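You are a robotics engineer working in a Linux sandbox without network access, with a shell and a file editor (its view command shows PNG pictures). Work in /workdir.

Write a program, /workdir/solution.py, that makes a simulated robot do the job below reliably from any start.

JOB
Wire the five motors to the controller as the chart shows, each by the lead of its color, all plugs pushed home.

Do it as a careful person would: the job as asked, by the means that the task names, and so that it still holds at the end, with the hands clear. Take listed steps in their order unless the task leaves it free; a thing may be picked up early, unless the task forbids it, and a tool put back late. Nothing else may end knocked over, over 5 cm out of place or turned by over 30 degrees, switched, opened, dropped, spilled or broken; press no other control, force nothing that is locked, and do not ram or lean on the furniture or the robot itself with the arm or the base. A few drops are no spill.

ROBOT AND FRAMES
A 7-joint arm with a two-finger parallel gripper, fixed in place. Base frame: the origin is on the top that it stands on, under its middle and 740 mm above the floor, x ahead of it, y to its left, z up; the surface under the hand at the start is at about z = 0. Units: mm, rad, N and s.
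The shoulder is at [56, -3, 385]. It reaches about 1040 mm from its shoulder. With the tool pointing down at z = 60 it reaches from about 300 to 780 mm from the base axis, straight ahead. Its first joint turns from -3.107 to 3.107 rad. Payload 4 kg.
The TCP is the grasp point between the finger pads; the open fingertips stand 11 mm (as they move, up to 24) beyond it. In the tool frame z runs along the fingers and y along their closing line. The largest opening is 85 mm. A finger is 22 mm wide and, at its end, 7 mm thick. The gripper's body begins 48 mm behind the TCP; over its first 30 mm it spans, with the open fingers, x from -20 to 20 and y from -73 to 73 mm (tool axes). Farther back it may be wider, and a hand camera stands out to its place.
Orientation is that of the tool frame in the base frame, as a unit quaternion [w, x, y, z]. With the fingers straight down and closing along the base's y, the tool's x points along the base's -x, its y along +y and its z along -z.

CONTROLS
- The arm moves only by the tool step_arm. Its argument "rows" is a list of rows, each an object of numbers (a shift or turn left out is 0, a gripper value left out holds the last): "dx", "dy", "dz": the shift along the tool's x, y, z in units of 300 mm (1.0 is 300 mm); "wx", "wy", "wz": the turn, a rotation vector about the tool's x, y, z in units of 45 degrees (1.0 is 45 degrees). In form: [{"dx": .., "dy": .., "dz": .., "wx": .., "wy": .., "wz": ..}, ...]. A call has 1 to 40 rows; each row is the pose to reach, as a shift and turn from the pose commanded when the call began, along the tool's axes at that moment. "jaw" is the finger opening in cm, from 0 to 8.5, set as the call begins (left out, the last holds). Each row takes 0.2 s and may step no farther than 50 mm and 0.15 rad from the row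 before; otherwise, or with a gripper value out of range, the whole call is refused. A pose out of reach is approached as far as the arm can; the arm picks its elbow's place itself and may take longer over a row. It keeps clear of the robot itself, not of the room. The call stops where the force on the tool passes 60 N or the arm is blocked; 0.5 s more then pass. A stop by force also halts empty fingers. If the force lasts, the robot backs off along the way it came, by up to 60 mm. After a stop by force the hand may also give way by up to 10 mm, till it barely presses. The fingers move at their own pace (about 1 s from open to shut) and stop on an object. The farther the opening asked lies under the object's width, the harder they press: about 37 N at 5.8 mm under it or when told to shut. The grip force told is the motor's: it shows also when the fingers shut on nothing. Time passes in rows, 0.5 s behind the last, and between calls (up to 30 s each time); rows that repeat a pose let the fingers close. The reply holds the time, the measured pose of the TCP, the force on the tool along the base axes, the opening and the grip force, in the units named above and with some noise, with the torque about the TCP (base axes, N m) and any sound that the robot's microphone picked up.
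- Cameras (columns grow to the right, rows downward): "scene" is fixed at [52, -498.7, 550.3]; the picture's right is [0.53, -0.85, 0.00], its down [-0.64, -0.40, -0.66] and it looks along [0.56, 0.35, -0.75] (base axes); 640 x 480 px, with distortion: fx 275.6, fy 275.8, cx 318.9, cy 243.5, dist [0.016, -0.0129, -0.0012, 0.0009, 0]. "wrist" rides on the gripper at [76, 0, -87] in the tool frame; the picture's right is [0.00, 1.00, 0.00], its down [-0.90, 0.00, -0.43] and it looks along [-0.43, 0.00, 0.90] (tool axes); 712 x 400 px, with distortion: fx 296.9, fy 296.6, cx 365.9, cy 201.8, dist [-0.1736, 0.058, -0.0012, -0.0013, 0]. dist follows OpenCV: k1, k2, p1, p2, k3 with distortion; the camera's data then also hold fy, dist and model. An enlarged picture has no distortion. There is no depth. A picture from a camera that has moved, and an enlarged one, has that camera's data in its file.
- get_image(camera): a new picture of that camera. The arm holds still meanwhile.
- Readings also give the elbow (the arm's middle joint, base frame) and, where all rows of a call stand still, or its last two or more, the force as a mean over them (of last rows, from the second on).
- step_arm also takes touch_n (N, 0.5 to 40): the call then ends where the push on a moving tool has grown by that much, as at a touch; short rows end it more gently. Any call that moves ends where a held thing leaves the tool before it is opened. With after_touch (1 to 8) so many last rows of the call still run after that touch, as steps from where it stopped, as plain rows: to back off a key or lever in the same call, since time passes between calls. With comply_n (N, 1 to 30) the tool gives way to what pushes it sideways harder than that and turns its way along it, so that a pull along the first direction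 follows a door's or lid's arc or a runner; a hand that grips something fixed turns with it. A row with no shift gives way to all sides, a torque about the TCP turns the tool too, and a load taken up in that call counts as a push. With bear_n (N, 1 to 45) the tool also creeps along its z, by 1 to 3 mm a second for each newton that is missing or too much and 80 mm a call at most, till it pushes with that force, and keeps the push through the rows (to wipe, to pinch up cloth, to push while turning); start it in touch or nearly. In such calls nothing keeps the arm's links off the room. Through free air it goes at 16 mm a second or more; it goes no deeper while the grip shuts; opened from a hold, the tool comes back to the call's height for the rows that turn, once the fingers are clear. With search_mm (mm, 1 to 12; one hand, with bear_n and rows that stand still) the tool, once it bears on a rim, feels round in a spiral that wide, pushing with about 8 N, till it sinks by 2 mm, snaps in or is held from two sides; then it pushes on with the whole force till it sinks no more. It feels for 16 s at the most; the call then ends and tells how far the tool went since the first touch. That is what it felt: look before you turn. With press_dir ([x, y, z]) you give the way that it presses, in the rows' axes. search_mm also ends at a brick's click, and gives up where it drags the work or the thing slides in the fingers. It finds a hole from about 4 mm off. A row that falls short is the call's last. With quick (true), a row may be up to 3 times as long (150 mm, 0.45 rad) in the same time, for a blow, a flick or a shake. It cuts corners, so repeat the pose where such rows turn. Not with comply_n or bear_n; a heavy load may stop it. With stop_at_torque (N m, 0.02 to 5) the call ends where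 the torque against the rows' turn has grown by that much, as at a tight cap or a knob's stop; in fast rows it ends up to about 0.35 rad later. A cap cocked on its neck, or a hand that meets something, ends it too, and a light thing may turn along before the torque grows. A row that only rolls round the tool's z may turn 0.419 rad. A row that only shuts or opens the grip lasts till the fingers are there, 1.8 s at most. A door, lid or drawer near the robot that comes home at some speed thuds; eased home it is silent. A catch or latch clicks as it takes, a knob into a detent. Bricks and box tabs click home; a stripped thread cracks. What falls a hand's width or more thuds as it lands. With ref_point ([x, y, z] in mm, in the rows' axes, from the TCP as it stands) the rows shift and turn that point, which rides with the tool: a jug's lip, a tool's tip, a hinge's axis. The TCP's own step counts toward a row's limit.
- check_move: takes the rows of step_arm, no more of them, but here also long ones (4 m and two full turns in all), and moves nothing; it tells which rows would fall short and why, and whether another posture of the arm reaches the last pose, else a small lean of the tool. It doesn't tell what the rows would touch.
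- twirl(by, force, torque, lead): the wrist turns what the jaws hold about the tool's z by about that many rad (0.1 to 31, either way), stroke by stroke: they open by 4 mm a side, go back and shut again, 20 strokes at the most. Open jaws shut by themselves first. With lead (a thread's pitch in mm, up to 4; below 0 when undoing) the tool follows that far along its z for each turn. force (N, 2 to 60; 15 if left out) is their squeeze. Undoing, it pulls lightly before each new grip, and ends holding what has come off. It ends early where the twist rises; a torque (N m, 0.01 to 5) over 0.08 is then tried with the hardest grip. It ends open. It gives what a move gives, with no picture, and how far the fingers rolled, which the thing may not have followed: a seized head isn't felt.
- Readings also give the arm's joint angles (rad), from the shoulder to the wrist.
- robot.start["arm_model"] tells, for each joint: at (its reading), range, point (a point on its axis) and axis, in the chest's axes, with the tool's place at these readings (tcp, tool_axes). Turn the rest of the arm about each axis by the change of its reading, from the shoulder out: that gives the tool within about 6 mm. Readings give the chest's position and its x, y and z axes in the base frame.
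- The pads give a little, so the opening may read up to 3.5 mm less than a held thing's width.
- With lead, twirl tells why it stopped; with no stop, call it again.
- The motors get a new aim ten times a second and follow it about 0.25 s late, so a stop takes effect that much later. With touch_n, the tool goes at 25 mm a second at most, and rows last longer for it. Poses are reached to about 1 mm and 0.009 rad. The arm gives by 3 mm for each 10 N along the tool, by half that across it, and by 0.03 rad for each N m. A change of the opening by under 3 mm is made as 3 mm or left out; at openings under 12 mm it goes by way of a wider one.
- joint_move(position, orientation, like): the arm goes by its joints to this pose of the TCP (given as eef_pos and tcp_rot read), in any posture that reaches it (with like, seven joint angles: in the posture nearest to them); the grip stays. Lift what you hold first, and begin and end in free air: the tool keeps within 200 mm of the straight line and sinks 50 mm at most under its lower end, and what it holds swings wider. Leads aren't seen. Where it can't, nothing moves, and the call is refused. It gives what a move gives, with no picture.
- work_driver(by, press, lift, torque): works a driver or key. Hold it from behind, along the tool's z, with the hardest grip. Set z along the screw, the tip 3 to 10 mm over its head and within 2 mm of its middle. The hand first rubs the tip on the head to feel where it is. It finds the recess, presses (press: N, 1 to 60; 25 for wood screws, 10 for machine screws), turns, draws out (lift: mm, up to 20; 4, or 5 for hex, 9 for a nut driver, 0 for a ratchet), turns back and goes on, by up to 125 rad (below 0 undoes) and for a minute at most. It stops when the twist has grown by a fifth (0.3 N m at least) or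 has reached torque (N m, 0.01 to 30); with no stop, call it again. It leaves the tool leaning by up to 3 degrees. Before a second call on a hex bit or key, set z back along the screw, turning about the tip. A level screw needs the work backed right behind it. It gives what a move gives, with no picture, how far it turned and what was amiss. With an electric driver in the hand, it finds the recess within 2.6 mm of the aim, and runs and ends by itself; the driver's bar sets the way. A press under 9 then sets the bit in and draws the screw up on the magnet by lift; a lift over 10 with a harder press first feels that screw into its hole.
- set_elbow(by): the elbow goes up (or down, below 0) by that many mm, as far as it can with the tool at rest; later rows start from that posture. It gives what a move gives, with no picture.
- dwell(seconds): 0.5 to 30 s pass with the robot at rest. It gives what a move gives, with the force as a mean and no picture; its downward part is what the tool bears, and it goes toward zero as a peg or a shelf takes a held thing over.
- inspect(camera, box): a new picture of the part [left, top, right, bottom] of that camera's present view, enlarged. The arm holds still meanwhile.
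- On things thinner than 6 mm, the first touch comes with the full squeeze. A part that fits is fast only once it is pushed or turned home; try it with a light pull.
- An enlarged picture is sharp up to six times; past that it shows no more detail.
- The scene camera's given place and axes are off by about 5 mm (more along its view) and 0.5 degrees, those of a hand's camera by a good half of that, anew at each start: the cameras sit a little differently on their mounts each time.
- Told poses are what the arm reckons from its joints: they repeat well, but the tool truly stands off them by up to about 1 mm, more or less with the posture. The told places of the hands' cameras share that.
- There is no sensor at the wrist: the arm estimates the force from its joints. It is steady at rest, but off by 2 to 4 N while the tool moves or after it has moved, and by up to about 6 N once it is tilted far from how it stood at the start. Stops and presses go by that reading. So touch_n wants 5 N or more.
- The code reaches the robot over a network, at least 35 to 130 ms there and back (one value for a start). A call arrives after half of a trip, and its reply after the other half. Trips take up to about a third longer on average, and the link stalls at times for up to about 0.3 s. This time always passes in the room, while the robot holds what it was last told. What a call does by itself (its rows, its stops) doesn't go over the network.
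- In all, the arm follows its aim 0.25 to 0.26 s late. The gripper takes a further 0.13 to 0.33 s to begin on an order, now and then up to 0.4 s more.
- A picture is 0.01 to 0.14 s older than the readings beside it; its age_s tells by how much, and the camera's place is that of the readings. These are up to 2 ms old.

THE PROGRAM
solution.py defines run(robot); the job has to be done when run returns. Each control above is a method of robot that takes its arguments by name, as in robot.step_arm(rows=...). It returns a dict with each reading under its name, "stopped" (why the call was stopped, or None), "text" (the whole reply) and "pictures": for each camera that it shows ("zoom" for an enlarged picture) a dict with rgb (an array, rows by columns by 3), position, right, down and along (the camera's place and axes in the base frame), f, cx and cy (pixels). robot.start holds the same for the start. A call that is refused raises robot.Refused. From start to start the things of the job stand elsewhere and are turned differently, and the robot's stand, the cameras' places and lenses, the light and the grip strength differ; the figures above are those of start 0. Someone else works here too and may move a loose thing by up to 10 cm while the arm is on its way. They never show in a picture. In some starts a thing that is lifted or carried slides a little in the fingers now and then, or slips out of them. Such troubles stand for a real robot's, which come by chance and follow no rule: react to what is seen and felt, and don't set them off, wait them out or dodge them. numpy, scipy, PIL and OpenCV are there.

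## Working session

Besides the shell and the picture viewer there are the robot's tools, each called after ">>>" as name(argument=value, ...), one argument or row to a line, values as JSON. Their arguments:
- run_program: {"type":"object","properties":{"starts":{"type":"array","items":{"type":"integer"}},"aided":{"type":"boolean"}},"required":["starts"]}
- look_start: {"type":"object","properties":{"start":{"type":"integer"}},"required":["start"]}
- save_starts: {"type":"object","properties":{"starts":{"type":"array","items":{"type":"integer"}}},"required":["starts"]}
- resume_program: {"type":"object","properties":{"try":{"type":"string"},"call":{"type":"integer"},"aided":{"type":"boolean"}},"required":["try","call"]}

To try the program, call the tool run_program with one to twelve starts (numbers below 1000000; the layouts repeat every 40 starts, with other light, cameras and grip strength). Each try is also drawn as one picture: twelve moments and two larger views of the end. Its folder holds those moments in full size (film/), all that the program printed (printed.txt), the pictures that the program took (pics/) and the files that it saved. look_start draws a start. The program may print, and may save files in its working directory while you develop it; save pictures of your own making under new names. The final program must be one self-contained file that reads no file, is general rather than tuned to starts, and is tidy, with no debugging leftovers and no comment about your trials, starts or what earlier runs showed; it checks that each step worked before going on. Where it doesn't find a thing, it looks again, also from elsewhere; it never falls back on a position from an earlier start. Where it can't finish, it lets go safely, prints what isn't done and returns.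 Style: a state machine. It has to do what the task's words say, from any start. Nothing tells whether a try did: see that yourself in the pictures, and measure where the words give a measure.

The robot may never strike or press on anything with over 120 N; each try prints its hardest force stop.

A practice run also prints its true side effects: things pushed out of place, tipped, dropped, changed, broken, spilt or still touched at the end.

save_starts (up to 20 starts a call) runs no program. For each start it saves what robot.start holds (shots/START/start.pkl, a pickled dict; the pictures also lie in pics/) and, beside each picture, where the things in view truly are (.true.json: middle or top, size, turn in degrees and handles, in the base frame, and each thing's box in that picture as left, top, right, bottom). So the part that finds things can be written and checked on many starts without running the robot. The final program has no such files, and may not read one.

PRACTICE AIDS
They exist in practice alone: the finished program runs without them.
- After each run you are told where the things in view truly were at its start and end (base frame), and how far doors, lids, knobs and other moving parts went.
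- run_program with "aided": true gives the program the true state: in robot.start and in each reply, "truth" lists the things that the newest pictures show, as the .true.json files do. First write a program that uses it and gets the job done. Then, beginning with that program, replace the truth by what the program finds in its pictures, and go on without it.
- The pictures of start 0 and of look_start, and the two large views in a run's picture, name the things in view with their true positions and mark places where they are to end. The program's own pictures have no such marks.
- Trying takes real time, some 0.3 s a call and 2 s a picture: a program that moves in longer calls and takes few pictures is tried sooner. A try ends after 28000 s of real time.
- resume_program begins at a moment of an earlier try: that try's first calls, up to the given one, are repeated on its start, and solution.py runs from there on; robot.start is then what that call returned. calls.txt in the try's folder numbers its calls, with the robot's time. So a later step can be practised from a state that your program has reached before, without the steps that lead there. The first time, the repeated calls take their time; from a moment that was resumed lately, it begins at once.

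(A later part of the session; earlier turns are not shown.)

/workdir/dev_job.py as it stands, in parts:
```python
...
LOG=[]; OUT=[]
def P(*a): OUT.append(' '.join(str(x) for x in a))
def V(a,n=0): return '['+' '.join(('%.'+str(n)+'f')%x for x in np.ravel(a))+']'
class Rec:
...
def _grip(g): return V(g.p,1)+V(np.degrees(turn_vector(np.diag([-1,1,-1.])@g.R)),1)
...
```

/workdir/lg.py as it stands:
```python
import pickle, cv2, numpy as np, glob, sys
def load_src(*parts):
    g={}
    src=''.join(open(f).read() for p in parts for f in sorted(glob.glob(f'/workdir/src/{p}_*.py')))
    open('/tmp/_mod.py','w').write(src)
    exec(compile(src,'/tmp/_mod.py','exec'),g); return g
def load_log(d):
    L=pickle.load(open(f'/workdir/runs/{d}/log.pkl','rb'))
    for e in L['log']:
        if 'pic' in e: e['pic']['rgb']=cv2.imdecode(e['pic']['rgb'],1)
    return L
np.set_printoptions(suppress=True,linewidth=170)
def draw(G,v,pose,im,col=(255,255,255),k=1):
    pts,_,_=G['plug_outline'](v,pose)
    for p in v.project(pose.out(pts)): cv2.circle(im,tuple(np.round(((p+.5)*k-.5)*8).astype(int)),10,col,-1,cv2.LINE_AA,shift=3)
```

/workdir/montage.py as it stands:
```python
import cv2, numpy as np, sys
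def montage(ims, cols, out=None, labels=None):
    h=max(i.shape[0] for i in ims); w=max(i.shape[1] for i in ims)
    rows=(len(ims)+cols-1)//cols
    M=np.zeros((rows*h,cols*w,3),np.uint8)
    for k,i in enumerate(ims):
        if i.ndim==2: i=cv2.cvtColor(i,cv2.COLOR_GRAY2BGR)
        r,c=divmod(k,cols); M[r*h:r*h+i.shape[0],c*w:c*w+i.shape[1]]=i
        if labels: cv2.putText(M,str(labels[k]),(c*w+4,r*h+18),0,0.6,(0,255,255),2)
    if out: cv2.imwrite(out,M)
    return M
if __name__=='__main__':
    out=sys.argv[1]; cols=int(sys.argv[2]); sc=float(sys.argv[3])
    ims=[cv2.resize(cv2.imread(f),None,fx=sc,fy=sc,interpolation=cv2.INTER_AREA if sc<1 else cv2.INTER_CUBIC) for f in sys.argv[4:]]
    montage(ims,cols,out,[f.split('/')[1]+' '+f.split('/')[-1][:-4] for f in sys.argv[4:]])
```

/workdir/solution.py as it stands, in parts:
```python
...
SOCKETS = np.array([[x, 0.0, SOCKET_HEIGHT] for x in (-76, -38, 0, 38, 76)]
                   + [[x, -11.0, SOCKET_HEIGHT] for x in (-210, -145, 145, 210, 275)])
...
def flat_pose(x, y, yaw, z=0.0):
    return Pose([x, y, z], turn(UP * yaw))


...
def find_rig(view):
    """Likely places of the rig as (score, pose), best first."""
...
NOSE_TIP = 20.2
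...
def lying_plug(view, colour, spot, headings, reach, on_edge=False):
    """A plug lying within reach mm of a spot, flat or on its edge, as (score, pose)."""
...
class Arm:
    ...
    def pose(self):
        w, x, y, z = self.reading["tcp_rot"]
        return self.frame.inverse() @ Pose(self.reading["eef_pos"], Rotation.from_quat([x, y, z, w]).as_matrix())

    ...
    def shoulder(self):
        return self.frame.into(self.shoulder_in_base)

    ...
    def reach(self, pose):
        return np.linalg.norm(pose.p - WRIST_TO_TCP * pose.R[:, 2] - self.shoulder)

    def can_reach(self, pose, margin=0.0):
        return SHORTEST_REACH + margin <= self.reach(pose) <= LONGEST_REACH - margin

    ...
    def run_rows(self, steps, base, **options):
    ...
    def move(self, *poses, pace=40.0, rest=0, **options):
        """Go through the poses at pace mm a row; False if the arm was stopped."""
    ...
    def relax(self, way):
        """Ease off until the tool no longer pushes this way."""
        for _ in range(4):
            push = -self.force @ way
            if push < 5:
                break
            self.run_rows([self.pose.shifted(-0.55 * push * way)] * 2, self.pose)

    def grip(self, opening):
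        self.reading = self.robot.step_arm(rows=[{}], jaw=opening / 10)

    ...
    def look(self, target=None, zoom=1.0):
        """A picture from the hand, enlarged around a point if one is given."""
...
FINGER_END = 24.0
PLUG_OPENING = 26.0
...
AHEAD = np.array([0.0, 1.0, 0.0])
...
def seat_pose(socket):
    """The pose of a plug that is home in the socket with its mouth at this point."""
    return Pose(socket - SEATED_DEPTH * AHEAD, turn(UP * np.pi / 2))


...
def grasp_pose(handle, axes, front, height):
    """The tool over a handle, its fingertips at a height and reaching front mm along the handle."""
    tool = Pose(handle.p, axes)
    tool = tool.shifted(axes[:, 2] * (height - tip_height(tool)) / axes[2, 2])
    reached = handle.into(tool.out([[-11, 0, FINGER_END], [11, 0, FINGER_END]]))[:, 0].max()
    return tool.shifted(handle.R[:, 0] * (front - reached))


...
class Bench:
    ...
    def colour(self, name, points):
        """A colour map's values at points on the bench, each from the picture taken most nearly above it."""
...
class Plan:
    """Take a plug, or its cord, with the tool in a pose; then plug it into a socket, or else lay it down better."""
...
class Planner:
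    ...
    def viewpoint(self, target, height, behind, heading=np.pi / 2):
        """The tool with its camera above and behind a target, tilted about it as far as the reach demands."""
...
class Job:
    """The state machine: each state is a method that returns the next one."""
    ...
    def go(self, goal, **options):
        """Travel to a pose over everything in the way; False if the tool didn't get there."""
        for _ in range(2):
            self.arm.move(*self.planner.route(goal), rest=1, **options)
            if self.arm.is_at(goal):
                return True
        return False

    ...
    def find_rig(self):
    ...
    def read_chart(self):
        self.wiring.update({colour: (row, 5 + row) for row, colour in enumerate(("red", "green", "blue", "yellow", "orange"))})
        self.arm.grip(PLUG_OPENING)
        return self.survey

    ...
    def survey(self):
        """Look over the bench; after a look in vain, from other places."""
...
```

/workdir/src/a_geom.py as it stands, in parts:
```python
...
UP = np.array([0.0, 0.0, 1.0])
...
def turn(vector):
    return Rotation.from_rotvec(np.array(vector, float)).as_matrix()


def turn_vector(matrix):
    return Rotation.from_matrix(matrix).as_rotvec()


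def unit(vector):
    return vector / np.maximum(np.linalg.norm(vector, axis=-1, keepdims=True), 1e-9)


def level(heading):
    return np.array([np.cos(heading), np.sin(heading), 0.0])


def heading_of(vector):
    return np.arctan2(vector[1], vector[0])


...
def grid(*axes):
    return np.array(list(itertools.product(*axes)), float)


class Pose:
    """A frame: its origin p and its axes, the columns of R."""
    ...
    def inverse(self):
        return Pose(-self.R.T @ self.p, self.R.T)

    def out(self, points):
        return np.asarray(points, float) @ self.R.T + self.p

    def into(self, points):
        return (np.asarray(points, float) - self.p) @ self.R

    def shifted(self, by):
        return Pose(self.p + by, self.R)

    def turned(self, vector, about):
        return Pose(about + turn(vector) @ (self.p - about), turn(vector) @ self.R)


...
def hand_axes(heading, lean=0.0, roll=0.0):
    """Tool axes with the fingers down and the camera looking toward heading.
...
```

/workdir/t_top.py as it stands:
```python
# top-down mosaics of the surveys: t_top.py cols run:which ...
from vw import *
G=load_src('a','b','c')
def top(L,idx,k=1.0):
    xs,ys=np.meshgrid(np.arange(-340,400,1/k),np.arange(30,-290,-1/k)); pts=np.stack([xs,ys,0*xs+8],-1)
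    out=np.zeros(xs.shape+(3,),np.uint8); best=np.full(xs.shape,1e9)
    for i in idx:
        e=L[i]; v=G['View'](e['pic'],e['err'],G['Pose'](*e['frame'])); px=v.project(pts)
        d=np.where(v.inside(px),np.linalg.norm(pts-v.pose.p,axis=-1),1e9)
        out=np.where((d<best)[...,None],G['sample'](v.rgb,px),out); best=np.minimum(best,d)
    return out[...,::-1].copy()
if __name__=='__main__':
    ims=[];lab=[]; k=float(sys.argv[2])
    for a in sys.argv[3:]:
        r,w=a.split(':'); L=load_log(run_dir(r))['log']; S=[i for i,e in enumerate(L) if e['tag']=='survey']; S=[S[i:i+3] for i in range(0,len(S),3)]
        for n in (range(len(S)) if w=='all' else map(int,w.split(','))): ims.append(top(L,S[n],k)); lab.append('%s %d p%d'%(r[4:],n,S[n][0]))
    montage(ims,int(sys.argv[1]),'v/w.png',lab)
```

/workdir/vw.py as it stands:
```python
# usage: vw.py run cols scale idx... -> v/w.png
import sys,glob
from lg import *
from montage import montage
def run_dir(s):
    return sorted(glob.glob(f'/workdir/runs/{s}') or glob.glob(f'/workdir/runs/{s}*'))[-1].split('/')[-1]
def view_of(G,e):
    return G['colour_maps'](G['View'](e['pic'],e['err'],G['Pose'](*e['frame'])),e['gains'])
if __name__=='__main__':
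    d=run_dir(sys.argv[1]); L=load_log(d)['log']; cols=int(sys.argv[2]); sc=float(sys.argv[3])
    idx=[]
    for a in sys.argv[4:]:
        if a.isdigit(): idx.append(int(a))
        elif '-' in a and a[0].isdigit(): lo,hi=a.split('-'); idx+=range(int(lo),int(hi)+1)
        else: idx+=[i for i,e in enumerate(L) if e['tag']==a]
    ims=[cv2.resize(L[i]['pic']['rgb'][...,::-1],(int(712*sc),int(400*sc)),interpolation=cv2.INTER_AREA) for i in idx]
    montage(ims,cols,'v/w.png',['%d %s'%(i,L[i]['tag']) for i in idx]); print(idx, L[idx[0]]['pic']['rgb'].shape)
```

View /workdir/v/w.png

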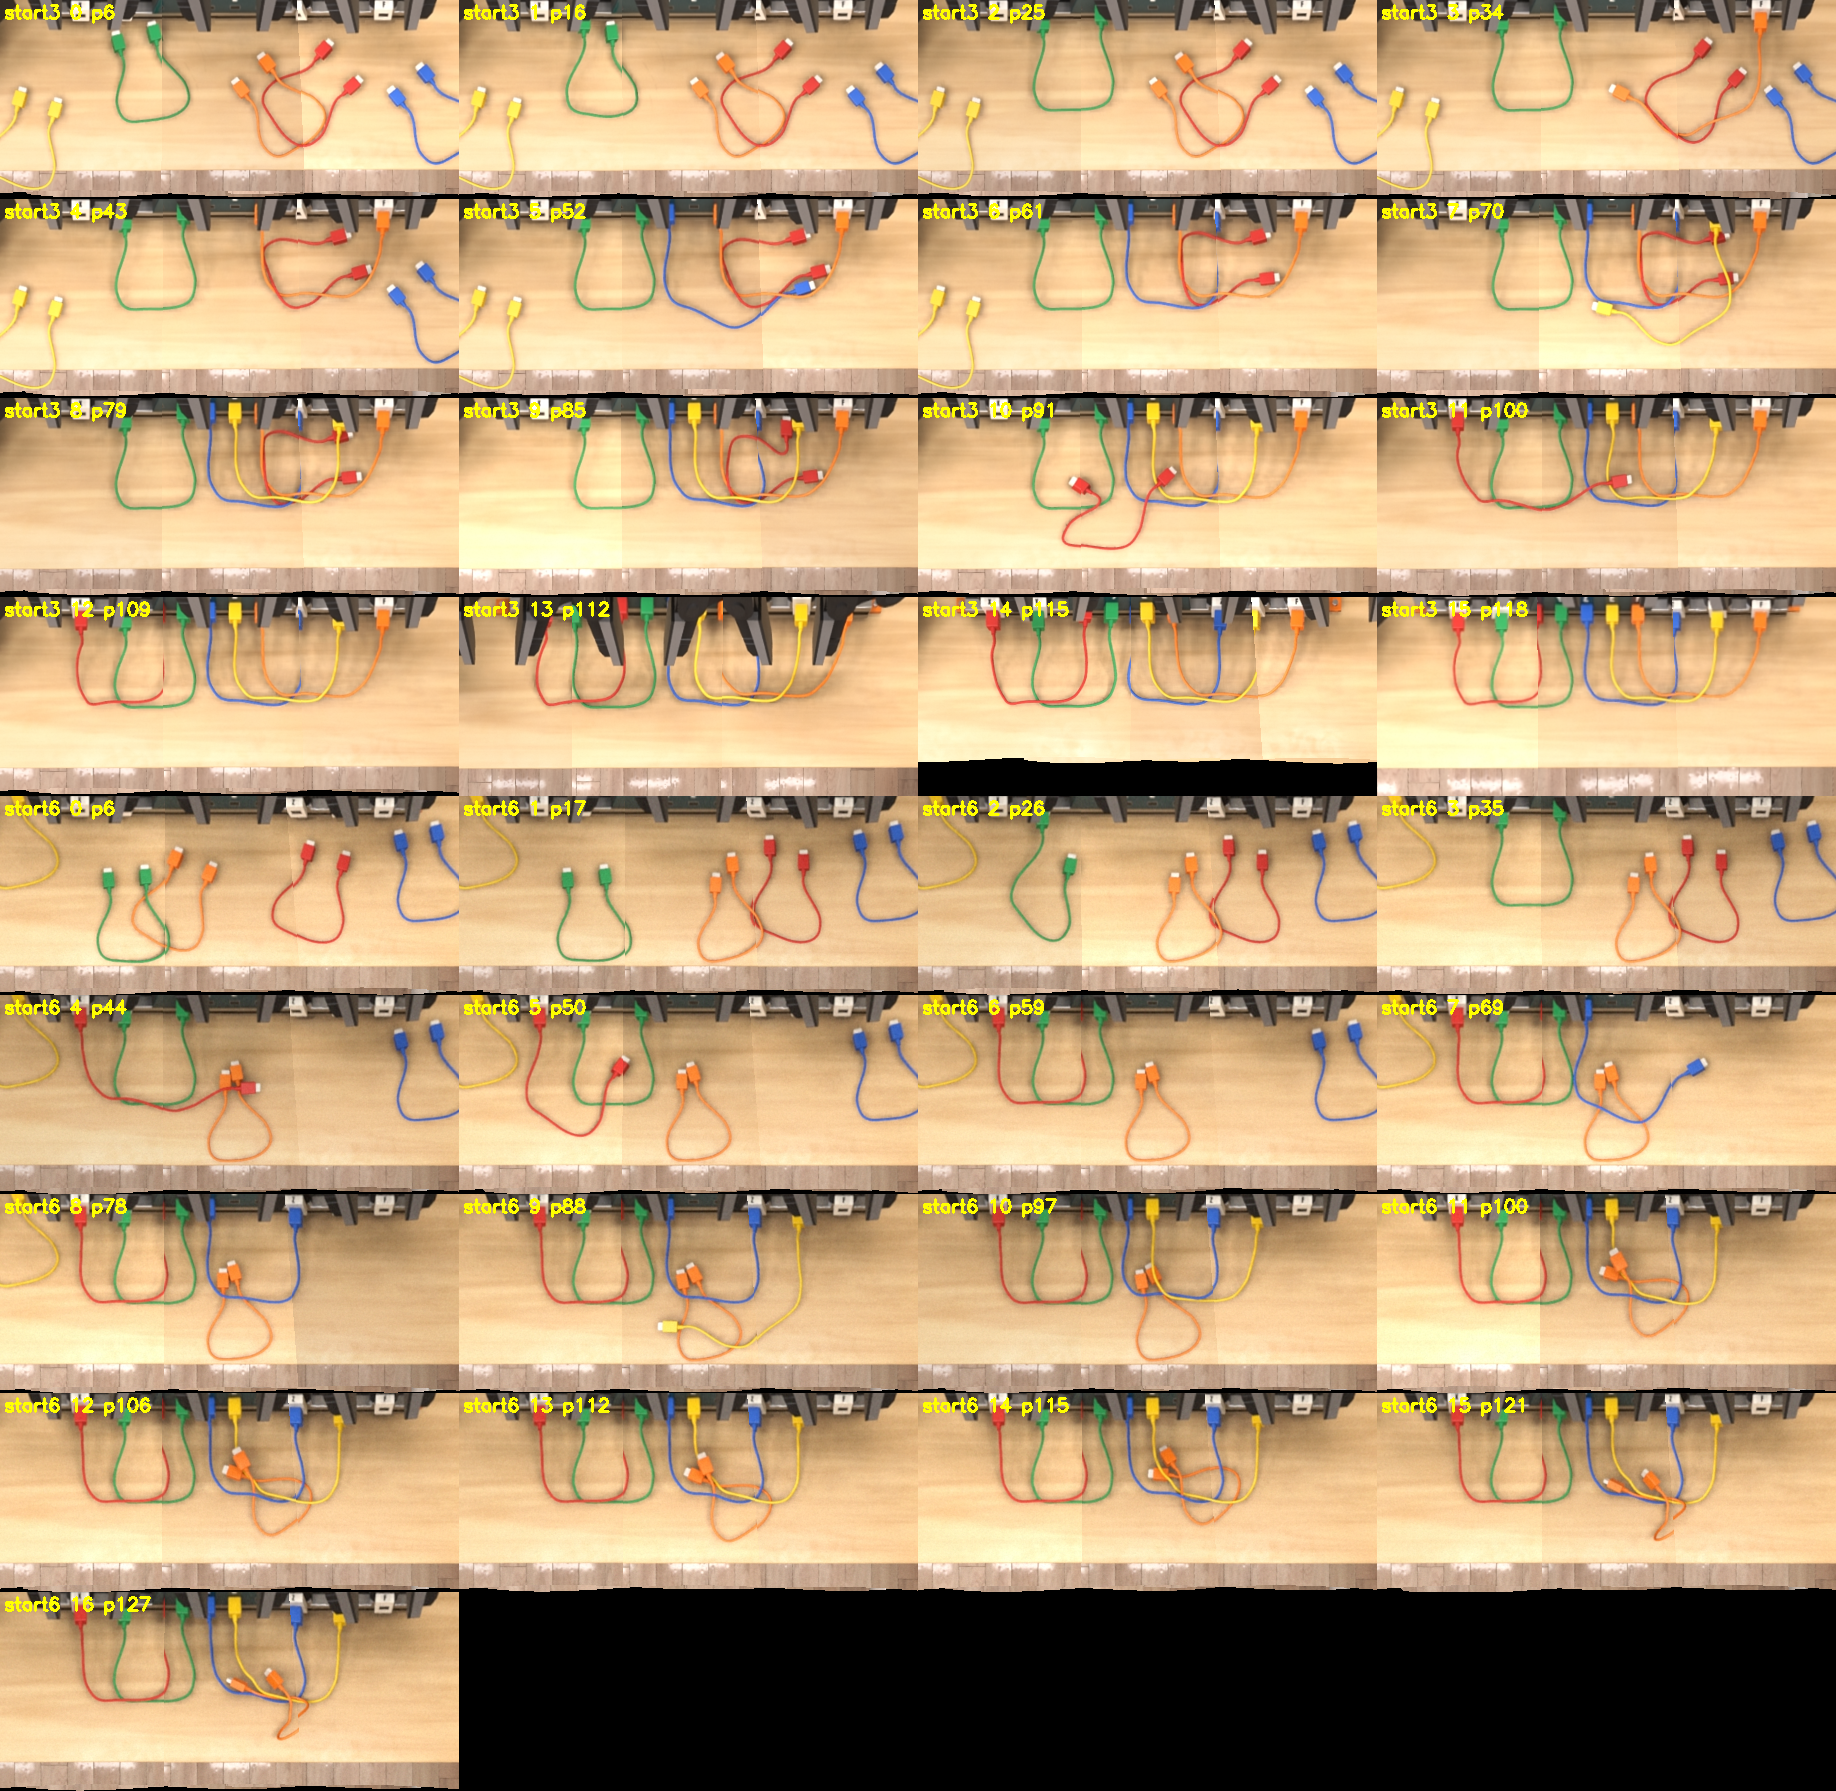

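```bash
cd /workdir; grep -v "^ *#" runs/014_start20/trace.txt | head -48; grep -v "^ *#" runs/014_start6/trace.txt | head -40; grep -v "^ *#" runs/014_start24/trace.txt | head -22
```

```text
x p0 p1 p2 p3 p4 p5 p6 p7 p8 p9 p10 p11 p12 p13
G {} [-3.7 -0.0 23.5][17.4 0.7 -0.2] 19.6 [-3.5 0.4 23.8][17.7 -0.2 -0.0] 19.6 reach 694
  o3 [0 0 0] F [0 8 -0] d1.7 dp [-0.3 -10.6 -0.0] dr [-0.9 -0.2 -0.5] 19.6 
  o18 [0 0 0] F [1 19 1] d3.9 dp [-0.7 -22.9 0.5] dr [-1.7 -0.2 -1.3] 19.2 
  o28 [0 0 0] F [2 25 1] d5.2 dp [-0.4 -31.5 0.8] dr [-2.2 0.1 -1.7] 19.2 
  o28 [0 -4 0] F [-1 26 1] d5.6 dp [-0.6 -31.1 1.1] dr [-2.2 0.5 -1.9] 19.6 
  o28 [0 4 0] F [-0 24 -1] d8.6 dp [-0.4 -28.3 1.7] dr [-2.0 -0.2 -1.5] 18.8 S
R {} snap p14 p15 p16 p17 p18 p19 p20 p21 p22 p23 p24 p25 p26 p27 p28 p29 p30 p31 p32 p33 p34 p35 p36 p37 p38 p39 p40 p41 p42 p43 p44 p45 p46 p47 p48 p49 p50 p51 p52 p53
  o-25 [0 0 0] F [-1 -20 -4] d8.3 dp [0.9 23.0 0.8] dr [1.3 0.8 1.5] 18.8 
x p0 p1 p2 p3 p4 p5 p6 p7 p8 p9 p10 p11 p12 p13
G {} [-4.9 0.7 24.1][17.7 -1.2 0.5] 19.6 [-5.1 0.4 24.4][18.7 -1.1 0.5] 19.6 reach 637
  o3 [0 0 0] F [-1 10 1] d1.7 dp [-0.4 -10.6 0.3] dr [-0.7 -0.4 -0.7] 19.3 
  o18 [0 0 0] F [-3 21 3] d2.1 dp [-0.1 -24.7 0.7] dr [-1.7 -0.6 -1.4] 19.3 
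  o25 [0 0 0] F [-4 28 4] d2.2 dp [-0.2 -30.9 1.0] dr [-2.2 -0.5 -1.7] 19.3 
  o25 [0 -4 0] F [-4 27 3] d2.7 dp [-0.4 -30.4 1.7] dr [-2.2 -0.1 -1.7] 19.3 
  o25 [0 4 0] F [-1 26 2] d4.2 dp [-0.7 -29.0 2.9] dr [-2.2 -0.8 -1.6] 18.8 
  o25 [5 0 0] F [1 2 0] d13.2 dp [-3.6 -20.4 2.3] dr [-1.6 0.1 -0.6] 0.0 
  o25 [-5 0 0] F [0 4 0] d11.8 dp [-3.1 -21.8 1.9] dr [-1.3 0.2 -0.5] 0.0 
  o25 [0 0 0] F [-0 3 -0] d12.8 dp [-3.0 -20.9 2.0] dr [-1.4 -0.1 -0.5] 0.0 
R {} FAIL p14 p15 p16 p17 p18 p19 p20 p21
  o-25 [0 0 0] F [-0 -1 1] d-36.2 dp [-4.4 -20.3 2.6] dr [-1.4 0.1 -0.5] 0.0 
G {'roll': 3} [-8.4 0.4 22.5][9.1 2.6 -0.5] 18.8 [-8.7 0.4 22.9][8.8 1.5 -0.1] 18.8 reach 696
  o3 [0 0 0] F [-1 9 1] d2.7 dp [-0.2 -9.7 1.4] dr [-0.7 0.2 -0.4] 18.5 
  o18 [0 0 0] F [-4 19 1] d4.8 dp [-0.5 -22.2 1.6] dr [-1.7 0.0 -1.1] 18.5 
  o27 [0 0 0] F [-6 26 3] d6.3 dp [-0.5 -29.1 1.9] dr [-2.3 0.2 -1.5] 18.5 
  o27 [0 -4 0] F [-7 25 4] d7.5 dp [-0.6 -28.0 2.3] dr [-2.0 0.0 -1.5] 18.8 
  o27 [0 4 0] F [-1 25 3] d9.4 dp [-0.6 -26.2 3.1] dr [-1.9 -0.2 -1.3] 17.9 
  o27 [5 0 0] F [-6 22 4] d10.9 dp [-0.4 -24.7 2.6] dr [-1.8 0.1 -1.2] 17.9 S
R {'roll': 3} snap p22 p23 p24 p25 p26 p27 p28 p29 p30
  o-25 [0 0 0] F [0 1 0] d-22.6 dp [-1.4 -7.4 1.0] dr [0.4 0.3 -0.4] 17.9 
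G {'roll': -3} [-3.5 0.7 22.8][17.3 -0.8 0.2] 19.3 [-4.1 0.8 23.1][16.7 -0.6 0.1] 19.3 reach 649
  o3 [0 0 0] F [-1 10 0] d1.3 dp [-0.4 -11.0 0.5] dr [-0.9 -0.1 -0.6] 19.3 
  o18 [0 0 0] F [-4 24 2] d1.5 dp [-0.8 -25.4 1.1] dr [-1.8 -0.2 -1.4] 19.3 
  o22 [0 0 0] F [-4 27 2] d1.4 dp [-0.9 -28.9 1.2] dr [-2.1 -0.2 -1.6] 19.3 
  o22 [0 -4 0] F [-3 24 0] d1.8 dp [-0.8 -28.5 1.6] dr [-1.8 0.2 -2.1] 19.3 
  o22 [0 4 0] F [-2 22 0] d3.3 dp [-1.1 -27.0 3.3] dr [-2.1 -0.2 -1.8] 18.8 
  o22 [5 0 0] F [-3 21 -1] d3.1 dp [-1.0 -27.3 3.1] dr [-1.9 0.4 -1.6] 18.8 
  o22 [-5 0 0] F [-3 23 -2] d3.2 dp [-1.2 -27.0 3.6] dr [-2.2 -0.3 -1.9] 18.8 
  o22 [0 0 0] F [-3 21 -2] d3.1 dp [-1.0 -27.2 3.5] dr [-2.0 0.2 -1.8] 18.8 
R {'roll': -3} FAIL p31 p32 p33 p34 p35 p36 p37 p38 p39 p40 p41 p42 p43 p44 p45 p46 p47 p48 p49 p50 p51 p52 p53 p54 p55 p56 p57 p58 p59 p60
  o-25 [0 0 0] F [-2 -2 2] d-15.3 dp [-0.5 -0.1 -0.7] dr [0.1 0.1 -0.0] 18.8 
G {'pitch': -6} [-4.0 0.4 24.4][12.5 3.4 0.1] 19.3 [-4.3 0.5 24.4][13.1 3.3 0.7] 19.3 reach 673
  o3 [0 0 0] F [-3 10 2] d2.2 dp [-0.5 -10.0 0.5] dr [-1.0 -0.2 -0.5] 18.8 
  o18 [0 0 0] F [-5 22 3] d2.8 dp [-0.3 -23.8 0.8] dr [-2.1 -0.3 -1.3] 18.8 
  o23 [0 0 0] F [-6 26 3] d2.9 dp [-0.3 -28.6 1.0] dr [-2.5 -0.2 -1.4] 18.8 
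  o23 [0 -4 0] F [-7 25 2] d2.8 dp [-0.2 -28.6 0.9] dr [-2.5 0.3 -1.8] 18.8 
  o23 [0 4 0] F [-2 25 -0] d4.1 dp [-0.8 -27.3 3.0] dr [-2.6 -0.0 -1.8] 18.5 
  o23 [5 0 0] F [-3 22 1] d4.2 dp [-0.9 -27.4 2.8] dr [-2.5 0.1 -1.7] 18.5 
  o23 [-5 0 0] F [-6 23 -1] d3.7 dp [-1.1 -27.6 3.1] dr [-2.4 -0.2 -1.7] 18.5 
x p0 p1 p2 p3 p4 p5 p6 p7 p8 p9 p10 p11 p12 p13
G {} [-3.1 0.4 23.7][-0.2 27.9 -0.1] 17.9 [-3.0 0.7 23.7][0.1 27.6 -0.2] 17.9 reach 296
  o3 [0 0 0] F [6 22 -4] d0.3 dp [0.1 -11.8 1.3] dr [-1.8 0.1 -0.1] 17.9 
  o6 [0 0 0] F [5 15 -3] d6.5 dp [0.2 -8.2 1.1] dr [-1.5 -0.0 -0.1] 17.9 S
R {} snap p14 p15 p16 p17 p18 p19 p20 p21 p22
  o-25 [0 0 0] F [0 -3 0] d-14.9 dp [-0.6 0.5 -0.0] dr [-0.3 -0.1 0.0] 17.9 
G {'roll': 3} [-2.3 0.1 23.4][0.2 30.0 -0.2] 17.9 [-2.8 0.8 23.5][0.4 29.6 -0.2] 17.9 reach 304
  o3 [0 0 0] F [8 19 -5] d0.4 dp [-0.0 -11.9 0.7] dr [-1.2 0.2 -0.4] 17.9 
  o8 [0 0 0] F [11 28 -7] d1.0 dp [-0.2 -16.5 1.3] dr [-1.8 0.1 -0.6] 17.9 
  o8 [0 -4 0] F [7 18 -4] d7.2 dp [-0.0 -10.5 0.8] dr [-1.2 0.3 -0.2] 17.9 S
R {'roll': 3} snap p23 p24 p25 p26 p27 p28 p29 p30 p31 p32 p33 p34 p35 p36 p37 p38 p39 p40
  o-25 [0 0 0] F [1 -3 -3] d-14.7 dp [-0.2 0.6 0.4] dr [0.1 0.2 0.2] 17.9 
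G {'roll': -3} [-3.0 0.7 23.7][0.0 28.1 -0.2] 17.9 [-3.2 0.8 23.8][0.3 28.0 -0.2] 17.9 reach 298
  o3 [0 0 0] F [8 20 -4] d-0.8 dp [0.4 -13.0 0.9] dr [-1.4 0.3 -0.1] 17.9 
  o7 [0 0 0] F [11 27 -3] d-0.2 dp [0.1 -16.6 1.1] dr [-2.0 0.4 -0.2] 17.9 
  o7 [0 -4 0] F [10 28 -5] d0.0 dp [0.3 -16.4 1.2] dr [-1.8 0.6 -0.7] 18.2 
  o7 [0 4 0] F [7 18 -3] d6.5 dp [-0.1 -10.2 0.9] dr [-1.3 -0.2 -0.1] 17.9 S
R {'roll': -3} snap p41 p42 p43 p44 p45 p46 p47 p48 p49
  o-25 [0 0 0] F [-12 -34 3] d4.4 dp [-0.3 19.0 -1.0] dr [2.2 0.7 0.3] 18.2 
G {'pitch': -6} [-2.3 0.3 23.0][0.3 27.4 -0.2] 17.9 [-2.2 0.7 23.2][0.2 27.9 -0.2] 17.9 reach 297
  o3 [0 0 0] F [9 26 -3] d-0.3 dp [0.2 -12.3 1.6] dr [-1.6 0.5 -0.6] 17.9 
  o3 [0 -4 0] F [7 20 -2] d1.0 dp [0.5 -11.1 1.4] dr [-1.4 1.0 -0.4] 17.9 
```

```bash
cd /workdir; cat > x5.py <<'EOF'

def run(robot):
    rec=Rec(robot); job=Job(rec); rec.job=job; arm=job.arm; P('x')
    job.find_rig(); job.read_chart(); job.survey()
    left=arm.shoulder[0]<0; roll=-0.23 if left else 0.23
    socks=[9,8,7] if left else [5,6,0]
    def truth(colour):
        T=[e['truth'] for e in LOG if e['truth']][-3:]; o={}
        for t in T:
            for th in (t['things'] if isinstance(t,dict) else t):
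                if th['name']==colour+' plug':
                    p=arm.frame.into(th['centre']); o[tuple(np.round(p/5))]='%s z%s t%s'%(V(p),th['foot_top_z'],th['tilt'])
        return list(o.values())
    used=set()
    try:
        for sock in socks:
            mouth=SOCKETS[sock]
            c=[p for p in job.bench.plugs if 330<np.linalg.norm((p.pose.p-arm.shoulder)[:2])<700 and p.beside<5 and p.across<5 and p.colour not in used and p.pose.p[1]<-40]
            if not c: break
            plug=min(c,key=lambda p:p.pose.p[0]*(-1 if left else 1)+400*(abs(p.pose.p[0]-mouth[0])<150)); used.add(plug.colour)
            job.plan=Plan(0,plug,None,sock)
            job.go(job.planner.viewpoint(plug.pose.p,170,100,heading_of(plug.pose.R[:,0])))
            view=arm.look(plug.pose.p,2.4); score,pose=lying_plug(view,plug.colour,plug.pose.p,np.arange(24)*np.pi/12,12)
            h=flat_pose(*pose.p[:2],heading_of(pose.R[:,0]),6.0)
            tool=grasp_pose(h,hand_axes(heading_of(h.R[:,0]),0,roll),-15.0,0); down=tool.R[:,2]
            tool=tool.shifted(down*2.0)
            P('plug',plug.colour,V(pose.p,1),'%.2f'%score,'sock',sock)
            job.go(tool.shifted(-40*down)); arm.grip(14)
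            arm.move(tool.shifted(-20*down),pace=15,rest=1); t=arm.move(tool.shifted(4*down),pace=2.5,rest=1,touch_n=6)
            z=arm.pose.out(grid([-11,11],[-14,14],[FINGER_END]))[:,2].min(); P('  touched',not t,'z %.1f'%z)
            arm.move(arm.pose.shifted(0.5*UP+5*h.R[:,0]),pace=2,rest=1); h=h.shifted(2*h.R[:,0])
            arm.grip(0); job.grip=arm.pose.inverse()@h.shifted(UP*z); job.grip.p[1]=0; P('  grip',_grip(job.grip),arm.opening)
            arm.move(arm.pose.shifted(60*UP),pace=15,rest=1); rec.tag='held'; arm.look((arm.pose@job.grip).p,3.0)
            seat=seat_pose(mouth)@job.grip.inverse()
            # high carry
            here=arm.pose; way=level(0.35 if left else np.pi-0.35)
            def top(p,z,hd):
                q=Pose([p[0],p[1],z],hand_axes(hd))
                for a in np.linspace(0,0.8,17):
                    r=q.turned(unit(np.cross(q.p-arm.shoulder,UP))*a,q.p)
                    if arm.can_reach(r,10): return r
                return q
            land=mouth-60*AHEAD-260*way
            arm.move(top(here.p,400,heading_of(h.R[:,0])),pace=30,rest=2); rec.tag='hang'
            arm.move(top(land,400,heading_of(way)),pace=30,rest=4); rec.get_image(camera='scene'); arm.look()
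            arm.move(top(land,330,heading_of(way)),top(land+120*way,230,heading_of(way)),seat.shifted(-60*AHEAD+70*UP),seat.shifted(-50*AHEAD),pace=20,rest=2)
            rec.tag='held'; view=arm.look(mouth-20*AHEAD,2.8); P('  land',V(land),'opening',arm.opening,'reach %.0f'%arm.reach(seat))
            arm.move(seat.shifted(-14*AHEAD),seat.shifted(-12*AHEAD),pace=8,rest=2)
            aim=arm.pose; f0=arm.force; bent=np.zeros(3); give=0; F=0
            for force,rock in [(10,[0,0,0]),(20,[0,0,0]),(28,[0,0,0]),(28,[0,-4,0]),(28,[0,4,0]),(36,[0,0,0]),(36,[0,-4,0]),(36,[0,4,0]),(42,[0,0,0])]:
                want=seat.turned(np.radians(rock),mouth)
                k=force/max(F,5)
                y=want.p[1]+3 if force==10 else arm.pose.p[1]+min(give*k,give+16)+1.5
                goal=Pose([want.p[0],y,want.p[2]],turn(bent*min(k,2.5))@want.R)
                d=aim.inverse()@goal; n=int(max(np.linalg.norm(d.p)/3,np.linalg.norm(turn_vector(d.R))/0.018,1))
                arm.run_rows([aim@Pose(d.p*t,turn(turn_vector(d.R)*t)) for t in np.arange(1,n+1)/n],aim); aim=goal
                F=(f0-arm.force)[1]; give=(aim.p-arm.pose.p)[1]; bent=turn_vector(aim.R@arm.pose.R.T)
                sn='snap' in arm.reading['text']
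                P('  f%d'%force,V(rock),'F',V(f0-arm.force),'d%.1f'%((arm.pose@job.grip).out([NOSE_TIP,0,0])[1]-mouth[1]),'dp',V(arm.pose.p-want.p,1),'dr',V(np.degrees(turn_vector(arm.pose.R@want.R.T)),1),arm.opening,'S'*sn)
                if sn or arm.reading['stopped']: break
            print(plug.colour[0],sock,'snap' if sn else 'FAIL',force,rock,end=' | ')
            arm.run_rows([aim.shifted(-give*t*AHEAD) for t in (.33,.66,1)],aim); arm.relax(AHEAD)
            arm.grip(14); arm.move(arm.pose.shifted(-3*AHEAD),arm.pose.shifted(-3*AHEAD-50*arm.pose.R[:,2]),pace=15); arm.grip(PLUG_OPENING)
            job.seated[sock]=plug.colour; rec.tag='survey'; job.survey(); P('  after',truth(plug.colour))
    finally:
        open('trace.txt','w').write('\n'.join(OUT)); pickle.dump(dict(log=LOG),open('log.pkl','wb'))
EOF
cat src/[a-z]_*.py dev_job.py x5.py > solution.py; python chk.py; python - <<'EOF'
import numpy as np
exec(open('/workdir/src/a_geom.py').read())
print(hand_axes(np.pi/2,0,-0.23)[:,2])
EOF
```

```text
UNDEFINED p in top
UNDEFINED hd in top
UNDEFINED q in top
ok 1396 lines
[ 2.27977524e-01 -1.39595972e-17 -9.73666395e-01]
```

>>> run_program(
  starts=[6,20,1,9],
  aided=true,
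)

```text
start 6: the program ran to its end; ended at 174 s after 111 calls; force stops 0; side effects: none; picture: runs/015_start6/film.png
truly, at the start (base frame, mm): red motor lead middle [679.0, -239.0, 3.0]; red plug middle [675.0, -145.0, 6.0], turned -16.0 degrees; red plug middle [733.0, -162.0, 6.0], turned -16.0 degrees; green motor lead middle [393.0, -277.0, 4.0]; green plug middle [354.0, -191.0, 6.0], turned 5.0 degrees; green plug middle [414.0, -186.0, 6.0], turned 5.0 degrees; blue motor lead middle [876.0, -207.0, 3.0]; blue plug middle [826.0, -128.0, 6.0], turned 14.0 degrees; blue plug middle [884.0, -114.0, 6.0], turned 14.0 degrees; yellow motor lead middle [211.0, -151.0, 3.0]; yellow plug middle [152.0, -78.0, 6.0], turned 21.0 degrees; yellow plug middle [208.0, -57.0, 6.0], turned 21.0 degrees; orange motor lead middle [455.0, -250.0, 3.0]; orange plug middle [461.0, -156.0, 6.0], turned -23.0 degrees; orange plug middle [517.0, -179.0, 6.0], turned -23.0 degrees
truly, at the end (base frame, mm): red motor lead middle [530.0, -209.0, 4.0]; red plug middle [680.0, -222.0, 8.0], turned -96.0 degrees; red plug middle [414.0, -309.0, 6.0], turned 133.0 degrees; green motor lead middle [695.0, -234.0, 9.0]; green plug middle [560.0, -242.0, 6.0], turned 82.0 degrees; green plug middle [730.0, -109.0, 34.0], turned 0.0 degrees; blue motor lead middle [876.0, -207.0, 3.0]; blue plug middle [826.0, -128.0, 6.0], turned 14.0 degrees; blue plug middle [884.0, -114.0, 6.0], turned 14.0 degrees; yellow motor lead middle [211.0, -151.0, 3.0]; yellow plug middle [152.0, -78.0, 6.0], turned 21.0 degrees; yellow plug middle [208.0, -57.0, 6.0], turned 21.0 degrees; orange motor lead middle [669.0, -191.0, 10.0]; orange plug middle [795.0, -109.0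, 34.0], turned -1.0 degrees; orange plug middle [544.0, -298.0, 6.0], turned 128.0 degrees
o 9 snap 20 [0, 0, 0] | g 8 snap 20 [0, 0, 0] | r 7 FAIL 36 [0, 0, 0] |

start 20: the program ran to its end; ended at 121 s after 80 calls; force stops 0; side effects: none; picture: runs/015_start20/film.png
truly, at the start (base frame, mm): red motor lead middle [778.0, -232.0, 3.0]; red plug middle [742.0, -155.0, 6.0], turned 20.0 degrees; red plug middle [799.0, -135.0, 6.0], turned 20.0 degrees; green motor lead middle [399.0, -276.0, 3.0]; green plug middle [422.0, -185.0, 6.0], turned -33.0 degrees; green plug middle [473.0, -217.0, 6.0], turned -33.0 degrees; blue motor lead middle [876.0, -356.0, -3.0]; blue plug middle [835.0, -272.0, 6.0], turned 7.0 degrees; blue plug middle [895.0, -265.0, 6.0], turned 7.0 degrees; yellow motor lead middle [272.0, -107.0, 4.0]; yellow plug middle [210.0, -30.0, 6.0], turned 23.0 degrees; yellow plug middle [265.0, -6.0, 6.0], turned 24.0 degrees; orange motor lead middle [532.0, -270.0, 3.0]; orange plug middle [544.0, -177.0, 6.0], turned -26.0 degrees; orange plug middle [598.0, -203.0, 6.0], turned -26.0 degrees; wiring chart middle [607.0, 190.0, 133.0], turned -3.0 degrees
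truly, at the end (base frame, mm): red motor lead middle [778.0, -232.0, 3.0]; red plug middle [742.0, -155.0, 6.0], turned 20.0 degrees; red plug middle [799.0, -134.0, 6.0], turned 20.0 degrees; green motor lead middle [736.0, -236.0, 12.0]; green plug middle [597.0, -242.0, 6.0], turned 83.0 degrees; green plug middle [780.0, -109.0, 34.0], turned 0.0 degrees; blue motor lead middle [877.0, -354.0, -2.0]; blue plug middle [836.0, -267.0, 6.0], turned 11.0 degrees; blue plug middle [895.0, -265.0, 6.0], turned 7.0 degrees; yellow motor lead middle [272.0, -107.0, 4.0]; yellow plug middle [210.0, -30.0, 6.0], turned 23.0 degrees; yellow plug middle [265.0, -6.0, 6.0], turned 24.0 degrees; orange motor lead middle [800.0, -240.0, 14.0]; orange plug middle [664.0, -245.0, 6.0], turned 74.0 degrees; orange plug middle [845.0, -109.0, 34.0], turned 0.0 degrees
o 9 snap 28 [0, 0, 0] | g 8 snap 20 [0, 0, 0] |

start 1: the program ran to its end; ended at 127 s after 80 calls; force stops 0; side effects: none; picture: runs/015_start1/film.png
truly, at the start (base frame, mm): red motor lead middle [450.0, 37.0, 4.0]; red plug middle [522.0, -23.0, 6.0], turned -148.0 degrees; red plug middle [471.0, -55.0, 6.0], turned -148.0 degrees; green motor lead middle [746.0, 65.0, 3.0]; green plug middle [740.0, -27.0, 6.0], turned 146.0 degrees; green plug middle [690.0, 7.0, 6.0], turned 146.0 degrees; blue motor lead middle [365.0, 43.0, 4.0]; blue plug middle [356.0, -52.0, 7.0], turned 156.0 degrees; blue plug middle [301.0, -26.0, 6.0], turned 156.0 degrees; yellow motor lead middle [793.0, 141.0, 0.0]; yellow plug middle [830.0, 54.0, 6.0], turned -175.0 degrees; yellow plug middle [770.0, 50.0, 6.0], turned -175.0 degrees; orange motor lead middle [622.0, -2.0, 3.0]; orange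 plug middle [677.0, -82.0, 6.0], turned -170.0 degrees; orange plug middle [618.0, -93.0, 6.0], turned -170.0 degrees
truly, at the end (base frame, mm): red motor lead middle [777.0, 67.0, 6.0]; red plug middle [833.0, -52.0, 7.0], turned -171.0 degrees; red plug middle [643.0, 47.0, 10.0], turned 111.0 degrees; green motor lead middle [709.0, 30.0, 14.0]; green plug middle [775.0, -91.0, 34.0], turned -180.0 degrees; green plug middle [572.0, 36.0, 9.0], turned 88.0 degrees; blue motor lead middle [416.0, 0.0, 3.0]; blue plug middle [370.0, -61.0, 6.0], turned 117.0 degrees; blue plug middle [312.0, -32.0, 6.0], turned 118.0 degrees; yellow motor lead middle [772.0, 101.0, 3.0]; yellow plug middle [827.0, 35.0, 6.0], turned -170.0 degrees; yellow plug middle [743.0, -10.0, 6.0], turned 177.0 degrees; orange motor lead middle [622.0, -2.0, 3.0]; orange plug middle [677.0, -82.0, 6.0], turned -170.0 degrees; orange plug middle [618.0, -93.0, 6.0], turned -170.0 degrees
r 5 FAIL 28 [0, 0, 0] | g 6 snap 28 [0, 0, 0] |

start 9: the program ran to its end; ended at 122 s after 78 calls; force stops 0; side effects: none; picture: runs/015_start9/film.png
truly, at the start (base frame, mm): red motor lead middle [671.0, -118.0, 9.0]; red plug middle [682.0, -20.0, 6.0], turned -24.0 degrees; red plug middle [737.0, -45.0, 6.0], turned -24.0 degrees; green motor lead middle [484.0, -131.0, 3.0]; green plug middle [414.0, -69.0, 6.0], turned 30.0 degrees; green plug middle [465.0, -39.0, 6.0], turned 30.0 degrees; blue motor lead middle [922.0, -185.0, 3.0]; blue plug middle [888.0, -97.0, 6.0], turned 2.0 degrees; blue plug middle [948.0, -95.0, 6.0], turned 2.0 degrees; yellow motor lead middle [360.0, -102.0, 3.0]; yellow plug middle [338.0, -14.0, 6.0], turned 4.0 degrees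; yellow plug middle [398.0, -11.0, 6.0], turned 4.0 degrees; orange motor lead middle [648.0, -176.0, 3.0]; orange plug middle [590.0, -102.0, 6.0], turned 19.0 degrees; orange plug middle [647.0, -82.0, 6.0], turned 19.0 degrees
truly, at the end (base frame, mm): red motor lead middle [681.0, -124.0, 3.0]; red plug middle [682.0, -23.0, 8.0], turned -16.0 degrees; red plug middle [736.0, -44.0, 6.0], turned -20.0 degrees; green motor lead middle [741.0, -136.0, 10.0]; green plug middle [613.0, -129.0, 8.0], turned 62.0 degrees; green plug middle [780.0, -9.0, 34.0], turned 1.0 degrees; blue motor lead middle [922.0, -185.0, 3.0]; blue plug middle [888.0, -97.0, 6.0], turned 2.0 degrees; blue plug middle [948.0, -95.0, 6.0], turned 2.0 degrees; yellow motor lead middle [360.0, -102.0, 3.0]; yellow plug middle [338.0, -14.0, 6.0], turned 4.0 degrees; yellow plug middle [398.0, -11.0, 6.0], turned 3.0 degrees; orange motor lead middle [715.0, -82.0, 13.0]; orange plug middle [845.0, -9.0, 34.0], turned 0.0 degrees; orange plug middle [583.0, -180.0, 6.0], turned 124.0 degrees
o 9 snap 20 [0, 0, 0] | g 8 snap 20 [0, 0, 0] |
```

```bash
cd /workdir; for s in 6 20 1 9; do echo "== $s"; grep -v "^ *#" runs/015_start$s/trace.txt | cut -c1-170; done
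```

```text
== 6
x p0 p1 p2 p3 p4 p5 p6 p7 p8 p9
plug orange [-58.5 -69.8 6.2] 0.90 sock 9 p10 p11 p12 p13 p14 p15 p16 p17
  touched True z 0.1
  grip [-23.0 0.0 22.2][13.0 0.2 0.0] 8.1
  land [31 -160 34] opening 8.1 reach 673
  f10 [0 0 0] F [-3 11 3] d1.1 dp [-0.1 -8.1 0.8] dr [-1.1 -0.2 -0.5] 8.1 
  f20 [0 0 0] F [-4 15 3] d7.0 dp [0.1 -3.0 0.6] dr [0.7 0.1 0.2] 8.1 S
  after ['[275 -24 34] z[28.0, 41.0] t89', '[7 -204 6] z[0.0, 12.0] t90']
plug green [-126.4 -102.9 5.9] 0.97 sock 8 p18 p19 p20 p21 p22 p23 p24 p25
  touched True z -0.1
  grip [-23.2 0.0 21.1][13.4 -0.4 -0.1] 7.6
  land [-34 -160 34] opening 7.6 reach 607
  f10 [0 0 0] F [-1 12 0] d0.5 dp [-0.5 -8.7 0.9] dr [-1.3 -0.1 -0.3] 7.6 
  f20 [0 0 0] F [-2 15 0] d6.4 dp [-0.1 -3.4 0.5] dr [0.4 -0.1 -0.2] 7.6 S
  after ['[27 -155 6] z[0.0, 13.0] t89', '[210 -24 34] z[28.0, 40.0] t90']
plug red [155.6 -59.3 6.0] 1.02 sock 7 p26 p27 p28 p29 p30 p31 p32
  touched True z -0.0
  grip [-23.4 0.0 21.2][13.2 0.1 -0.2] 7.6
  land [-99 -160 34] opening 7.6 reach 546
  f10 [0 0 0] F [-1 13 3] d-1.5 dp [-0.7 -10.7 1.3] dr [-1.1 0.1 -0.6] 7.6 
  f20 [0 0 0] F [-3 20 3] d-1.3 dp [-0.4 -10.9 0.8] dr [-0.2 0.1 -0.3] 7.6 
  f28 [0 0 0] F [-1 30 2] d-0.8 dp [1.1 -10.5 2.6] dr [0.0 -0.4 -0.3] 7.6 
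  f28 [0 -4 0] F [-2 28 3] d-0.9 dp [1.4 -10.5 3.3] dr [-0.0 0.0 -0.3] 7.6 
  f28 [0 4 0] F [-1 30 0] d-0.7 dp [1.3 -10.3 4.7] dr [-0.3 -0.4 0.5] 7.6 
  f36 [0 0 0] F [4 -2 0] d0.3 dp [1.5 -9.3 4.9] dr [0.0 0.3 -0.6] 7.6 
  after ['[160 -137 8] z[-1.0, 17.0] t82', '[-106 -223 6] z[0.0, 12.0] t90']
== 20
x p0 p1 p2 p3 p4 p5 p6 p7 p8 p9
plug orange [28.5 -116.9 6.2] 0.93 sock 9 p10 p11 p12 p13 p14 p15 p16 p17
  touched True z -0.3
  grip [-23.3 0.0 21.5][13.4 -0.1 -0.1] 8.0
  land [31 -160 34] opening 8.0 reach 720
  f10 [0 0 0] F [-1 10 0] d3.0 dp [-0.7 -6.5 0.7] dr [-0.6 -0.0 -0.5] 8.0 
  f20 [0 0 0] F [-5 20 3] d3.2 dp [-0.6 -6.4 0.6] dr [-0.4 -0.1 -0.3] 8.0 
  f28 [0 0 0] F [-7 22 5] d9.6 dp [-0.1 -0.3 -0.5] dr [0.3 -0.1 0.5] 8.0 S
  after ['[94 -158 6] z[0.0, 12.0] t90', '[275 -23 34] z[28.0, 40.0] t90']
plug green [-96.9 -131.4 6.0] 1.02 sock 8 p18 p19 p20 p21 p22 p23 p24
  touched True z -0.2
  grip [-23.0 0.0 21.2][13.2 -0.0 0.1] 7.6
  land [-34 -160 34] opening 7.6 reach 658
  f10 [0 0 0] F [-2 10 -0] d2.7 dp [-0.5 -6.7 1.1] dr [-0.9 -0.3 -0.5] 7.6 
  f20 [0 0 0] F [-3 15 -0] d8.4 dp [-0.2 -1.5 0.5] dr [0.4 0.2 0.3] 7.6 S
  after ['[27 -155 6] z[0.0, 12.0] t90', '[210 -23 34] z[28.0, 41.0] t89']
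== 1
x p0 p1 p2 p3 p4 p5 p6 p7 p8 p9
plug red [108.2 -91.2 6.0] 0.96 sock 5 p10 p11 p12 p13 p14 p15 p16 p17
  touched True z -0.4
  grip [-22.3 0.0 22.6][-13.5 0.2 0.3] 8.0
  land [34 -160 34] opening 6.5 reach 706
  f10 [0 0 0] F [2 13 -0] d-4.5 dp [0.1 -13.7 -0.2] dr [-1.1 0.0 0.7] 6.5 
  f20 [0 0 0] F [4 22 0] d-4.0 dp [-1.9 -13.5 -0.3] dr [-0.6 0.4 0.2] 6.5 
  f28 [0 0 0] F [0 -3 0] d-3.5 dp [-2.9 -13.1 -0.3] dr [-0.3 -0.3 0.3] 6.5 
  after ['[-205 -62 7] z[-1.0, 14.0] t86', '[-14 -163 10] z[3.0, 17.0] t91']
plug green [-109.9 -86.8 6.0] 0.98 sock 6 p18 p19 p20 p21 p22 p23 p24
  touched True z -0.2
  grip [-23.1 0.0 21.0][-13.2 -0.0 0.1] 8.0
  land [99 -160 34] opening 8.0 reach 643
  f10 [0 0 0] F [1 10 -0] d2.6 dp [-0.3 -6.8 0.3] dr [-0.8 -0.3 0.2] 8.0 
  f20 [0 0 0] F [2 16 1] d5.4 dp [-0.4 -4.4 -0.5] dr [0.2 0.5 0.2] 8.0 
  f28 [0 0 0] F [0 26 -1] d9.2 dp [-0.4 -0.5 -0.4] dr [-0.0 0.3 0.2] 8.0 S
  after ['[-146 -23 34] z[28.0, 40.0] t90', '[57 -151 9] z[-1.0, 19.0] t83']
== 9
x p0 p1 p2 p3 p4 p5 p6 p7 p8 p9
plug orange [19.9 -115.6 6.2] 0.93 sock 9 p10 p11 p12 p13 p14 p15 p16 p17
  touched True z -0.0
  grip [-23.2 0.0 21.0][13.0 -0.0 0.3] 8.0
  land [31 -160 34] opening 8.0 reach 711
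  f10 [0 0 0] F [-2 10 -0] d2.3 dp [-0.1 -7.1 0.7] dr [-0.5 0.4 -0.2] 8.0 
  f20 [0 0 0] F [-2 16 -0] d8.3 dp [-0.4 -1.4 -0.2] dr [0.0 -0.5 -0.1] 8.0 S
  after ['[276 -24 34] z[28.0, 40.0] t90', '[12 -194 6] z[0.0, 12.0] t90']
plug green [-105.0 -52.9 5.9] 1.04 sock 8 p18 p19 p20 p21 p22 p23 p24
  touched True z -0.1
  grip [-23.5 0.0 21.2][13.3 0.2 -0.2] 8.0
  land [-34 -160 34] opening 8.0 reach 645
  f10 [0 0 0] F [2 9 -2] d2.6 dp [-0.2 -6.9 0.9] dr [-0.6 0.0 -0.5] 7.6 
  f20 [0 0 0] F [-1 16 0] d8.4 dp [0.1 -1.3 0.2] dr [-0.2 -0.1 -0.1] 7.6 S
  after ['[44 -144 8] z[-1.0, 17.0] t85', '[211 -24 34] z[28.0, 40.0] t90']
```

```bash
cd /workdir; python - <<'EOF'
from vw import *
ims=[];lab=[]
for r in ('015_start6','015_start1'):
    L=load_log(r)['log']
    for i,e in enumerate(L):
        if e['tag']=='held': ims.append(e['pic']['rgb'][:,180:540,::-1].copy()); lab.append('%s %d'%(r[4:],i))
montage(ims,5,'v/w2.png',lab)
EOF
python t_top.py 4 0.62 015_start6:all 015_start20:all 015_start1:all 015_start9:all
```

```text
(no output)
```

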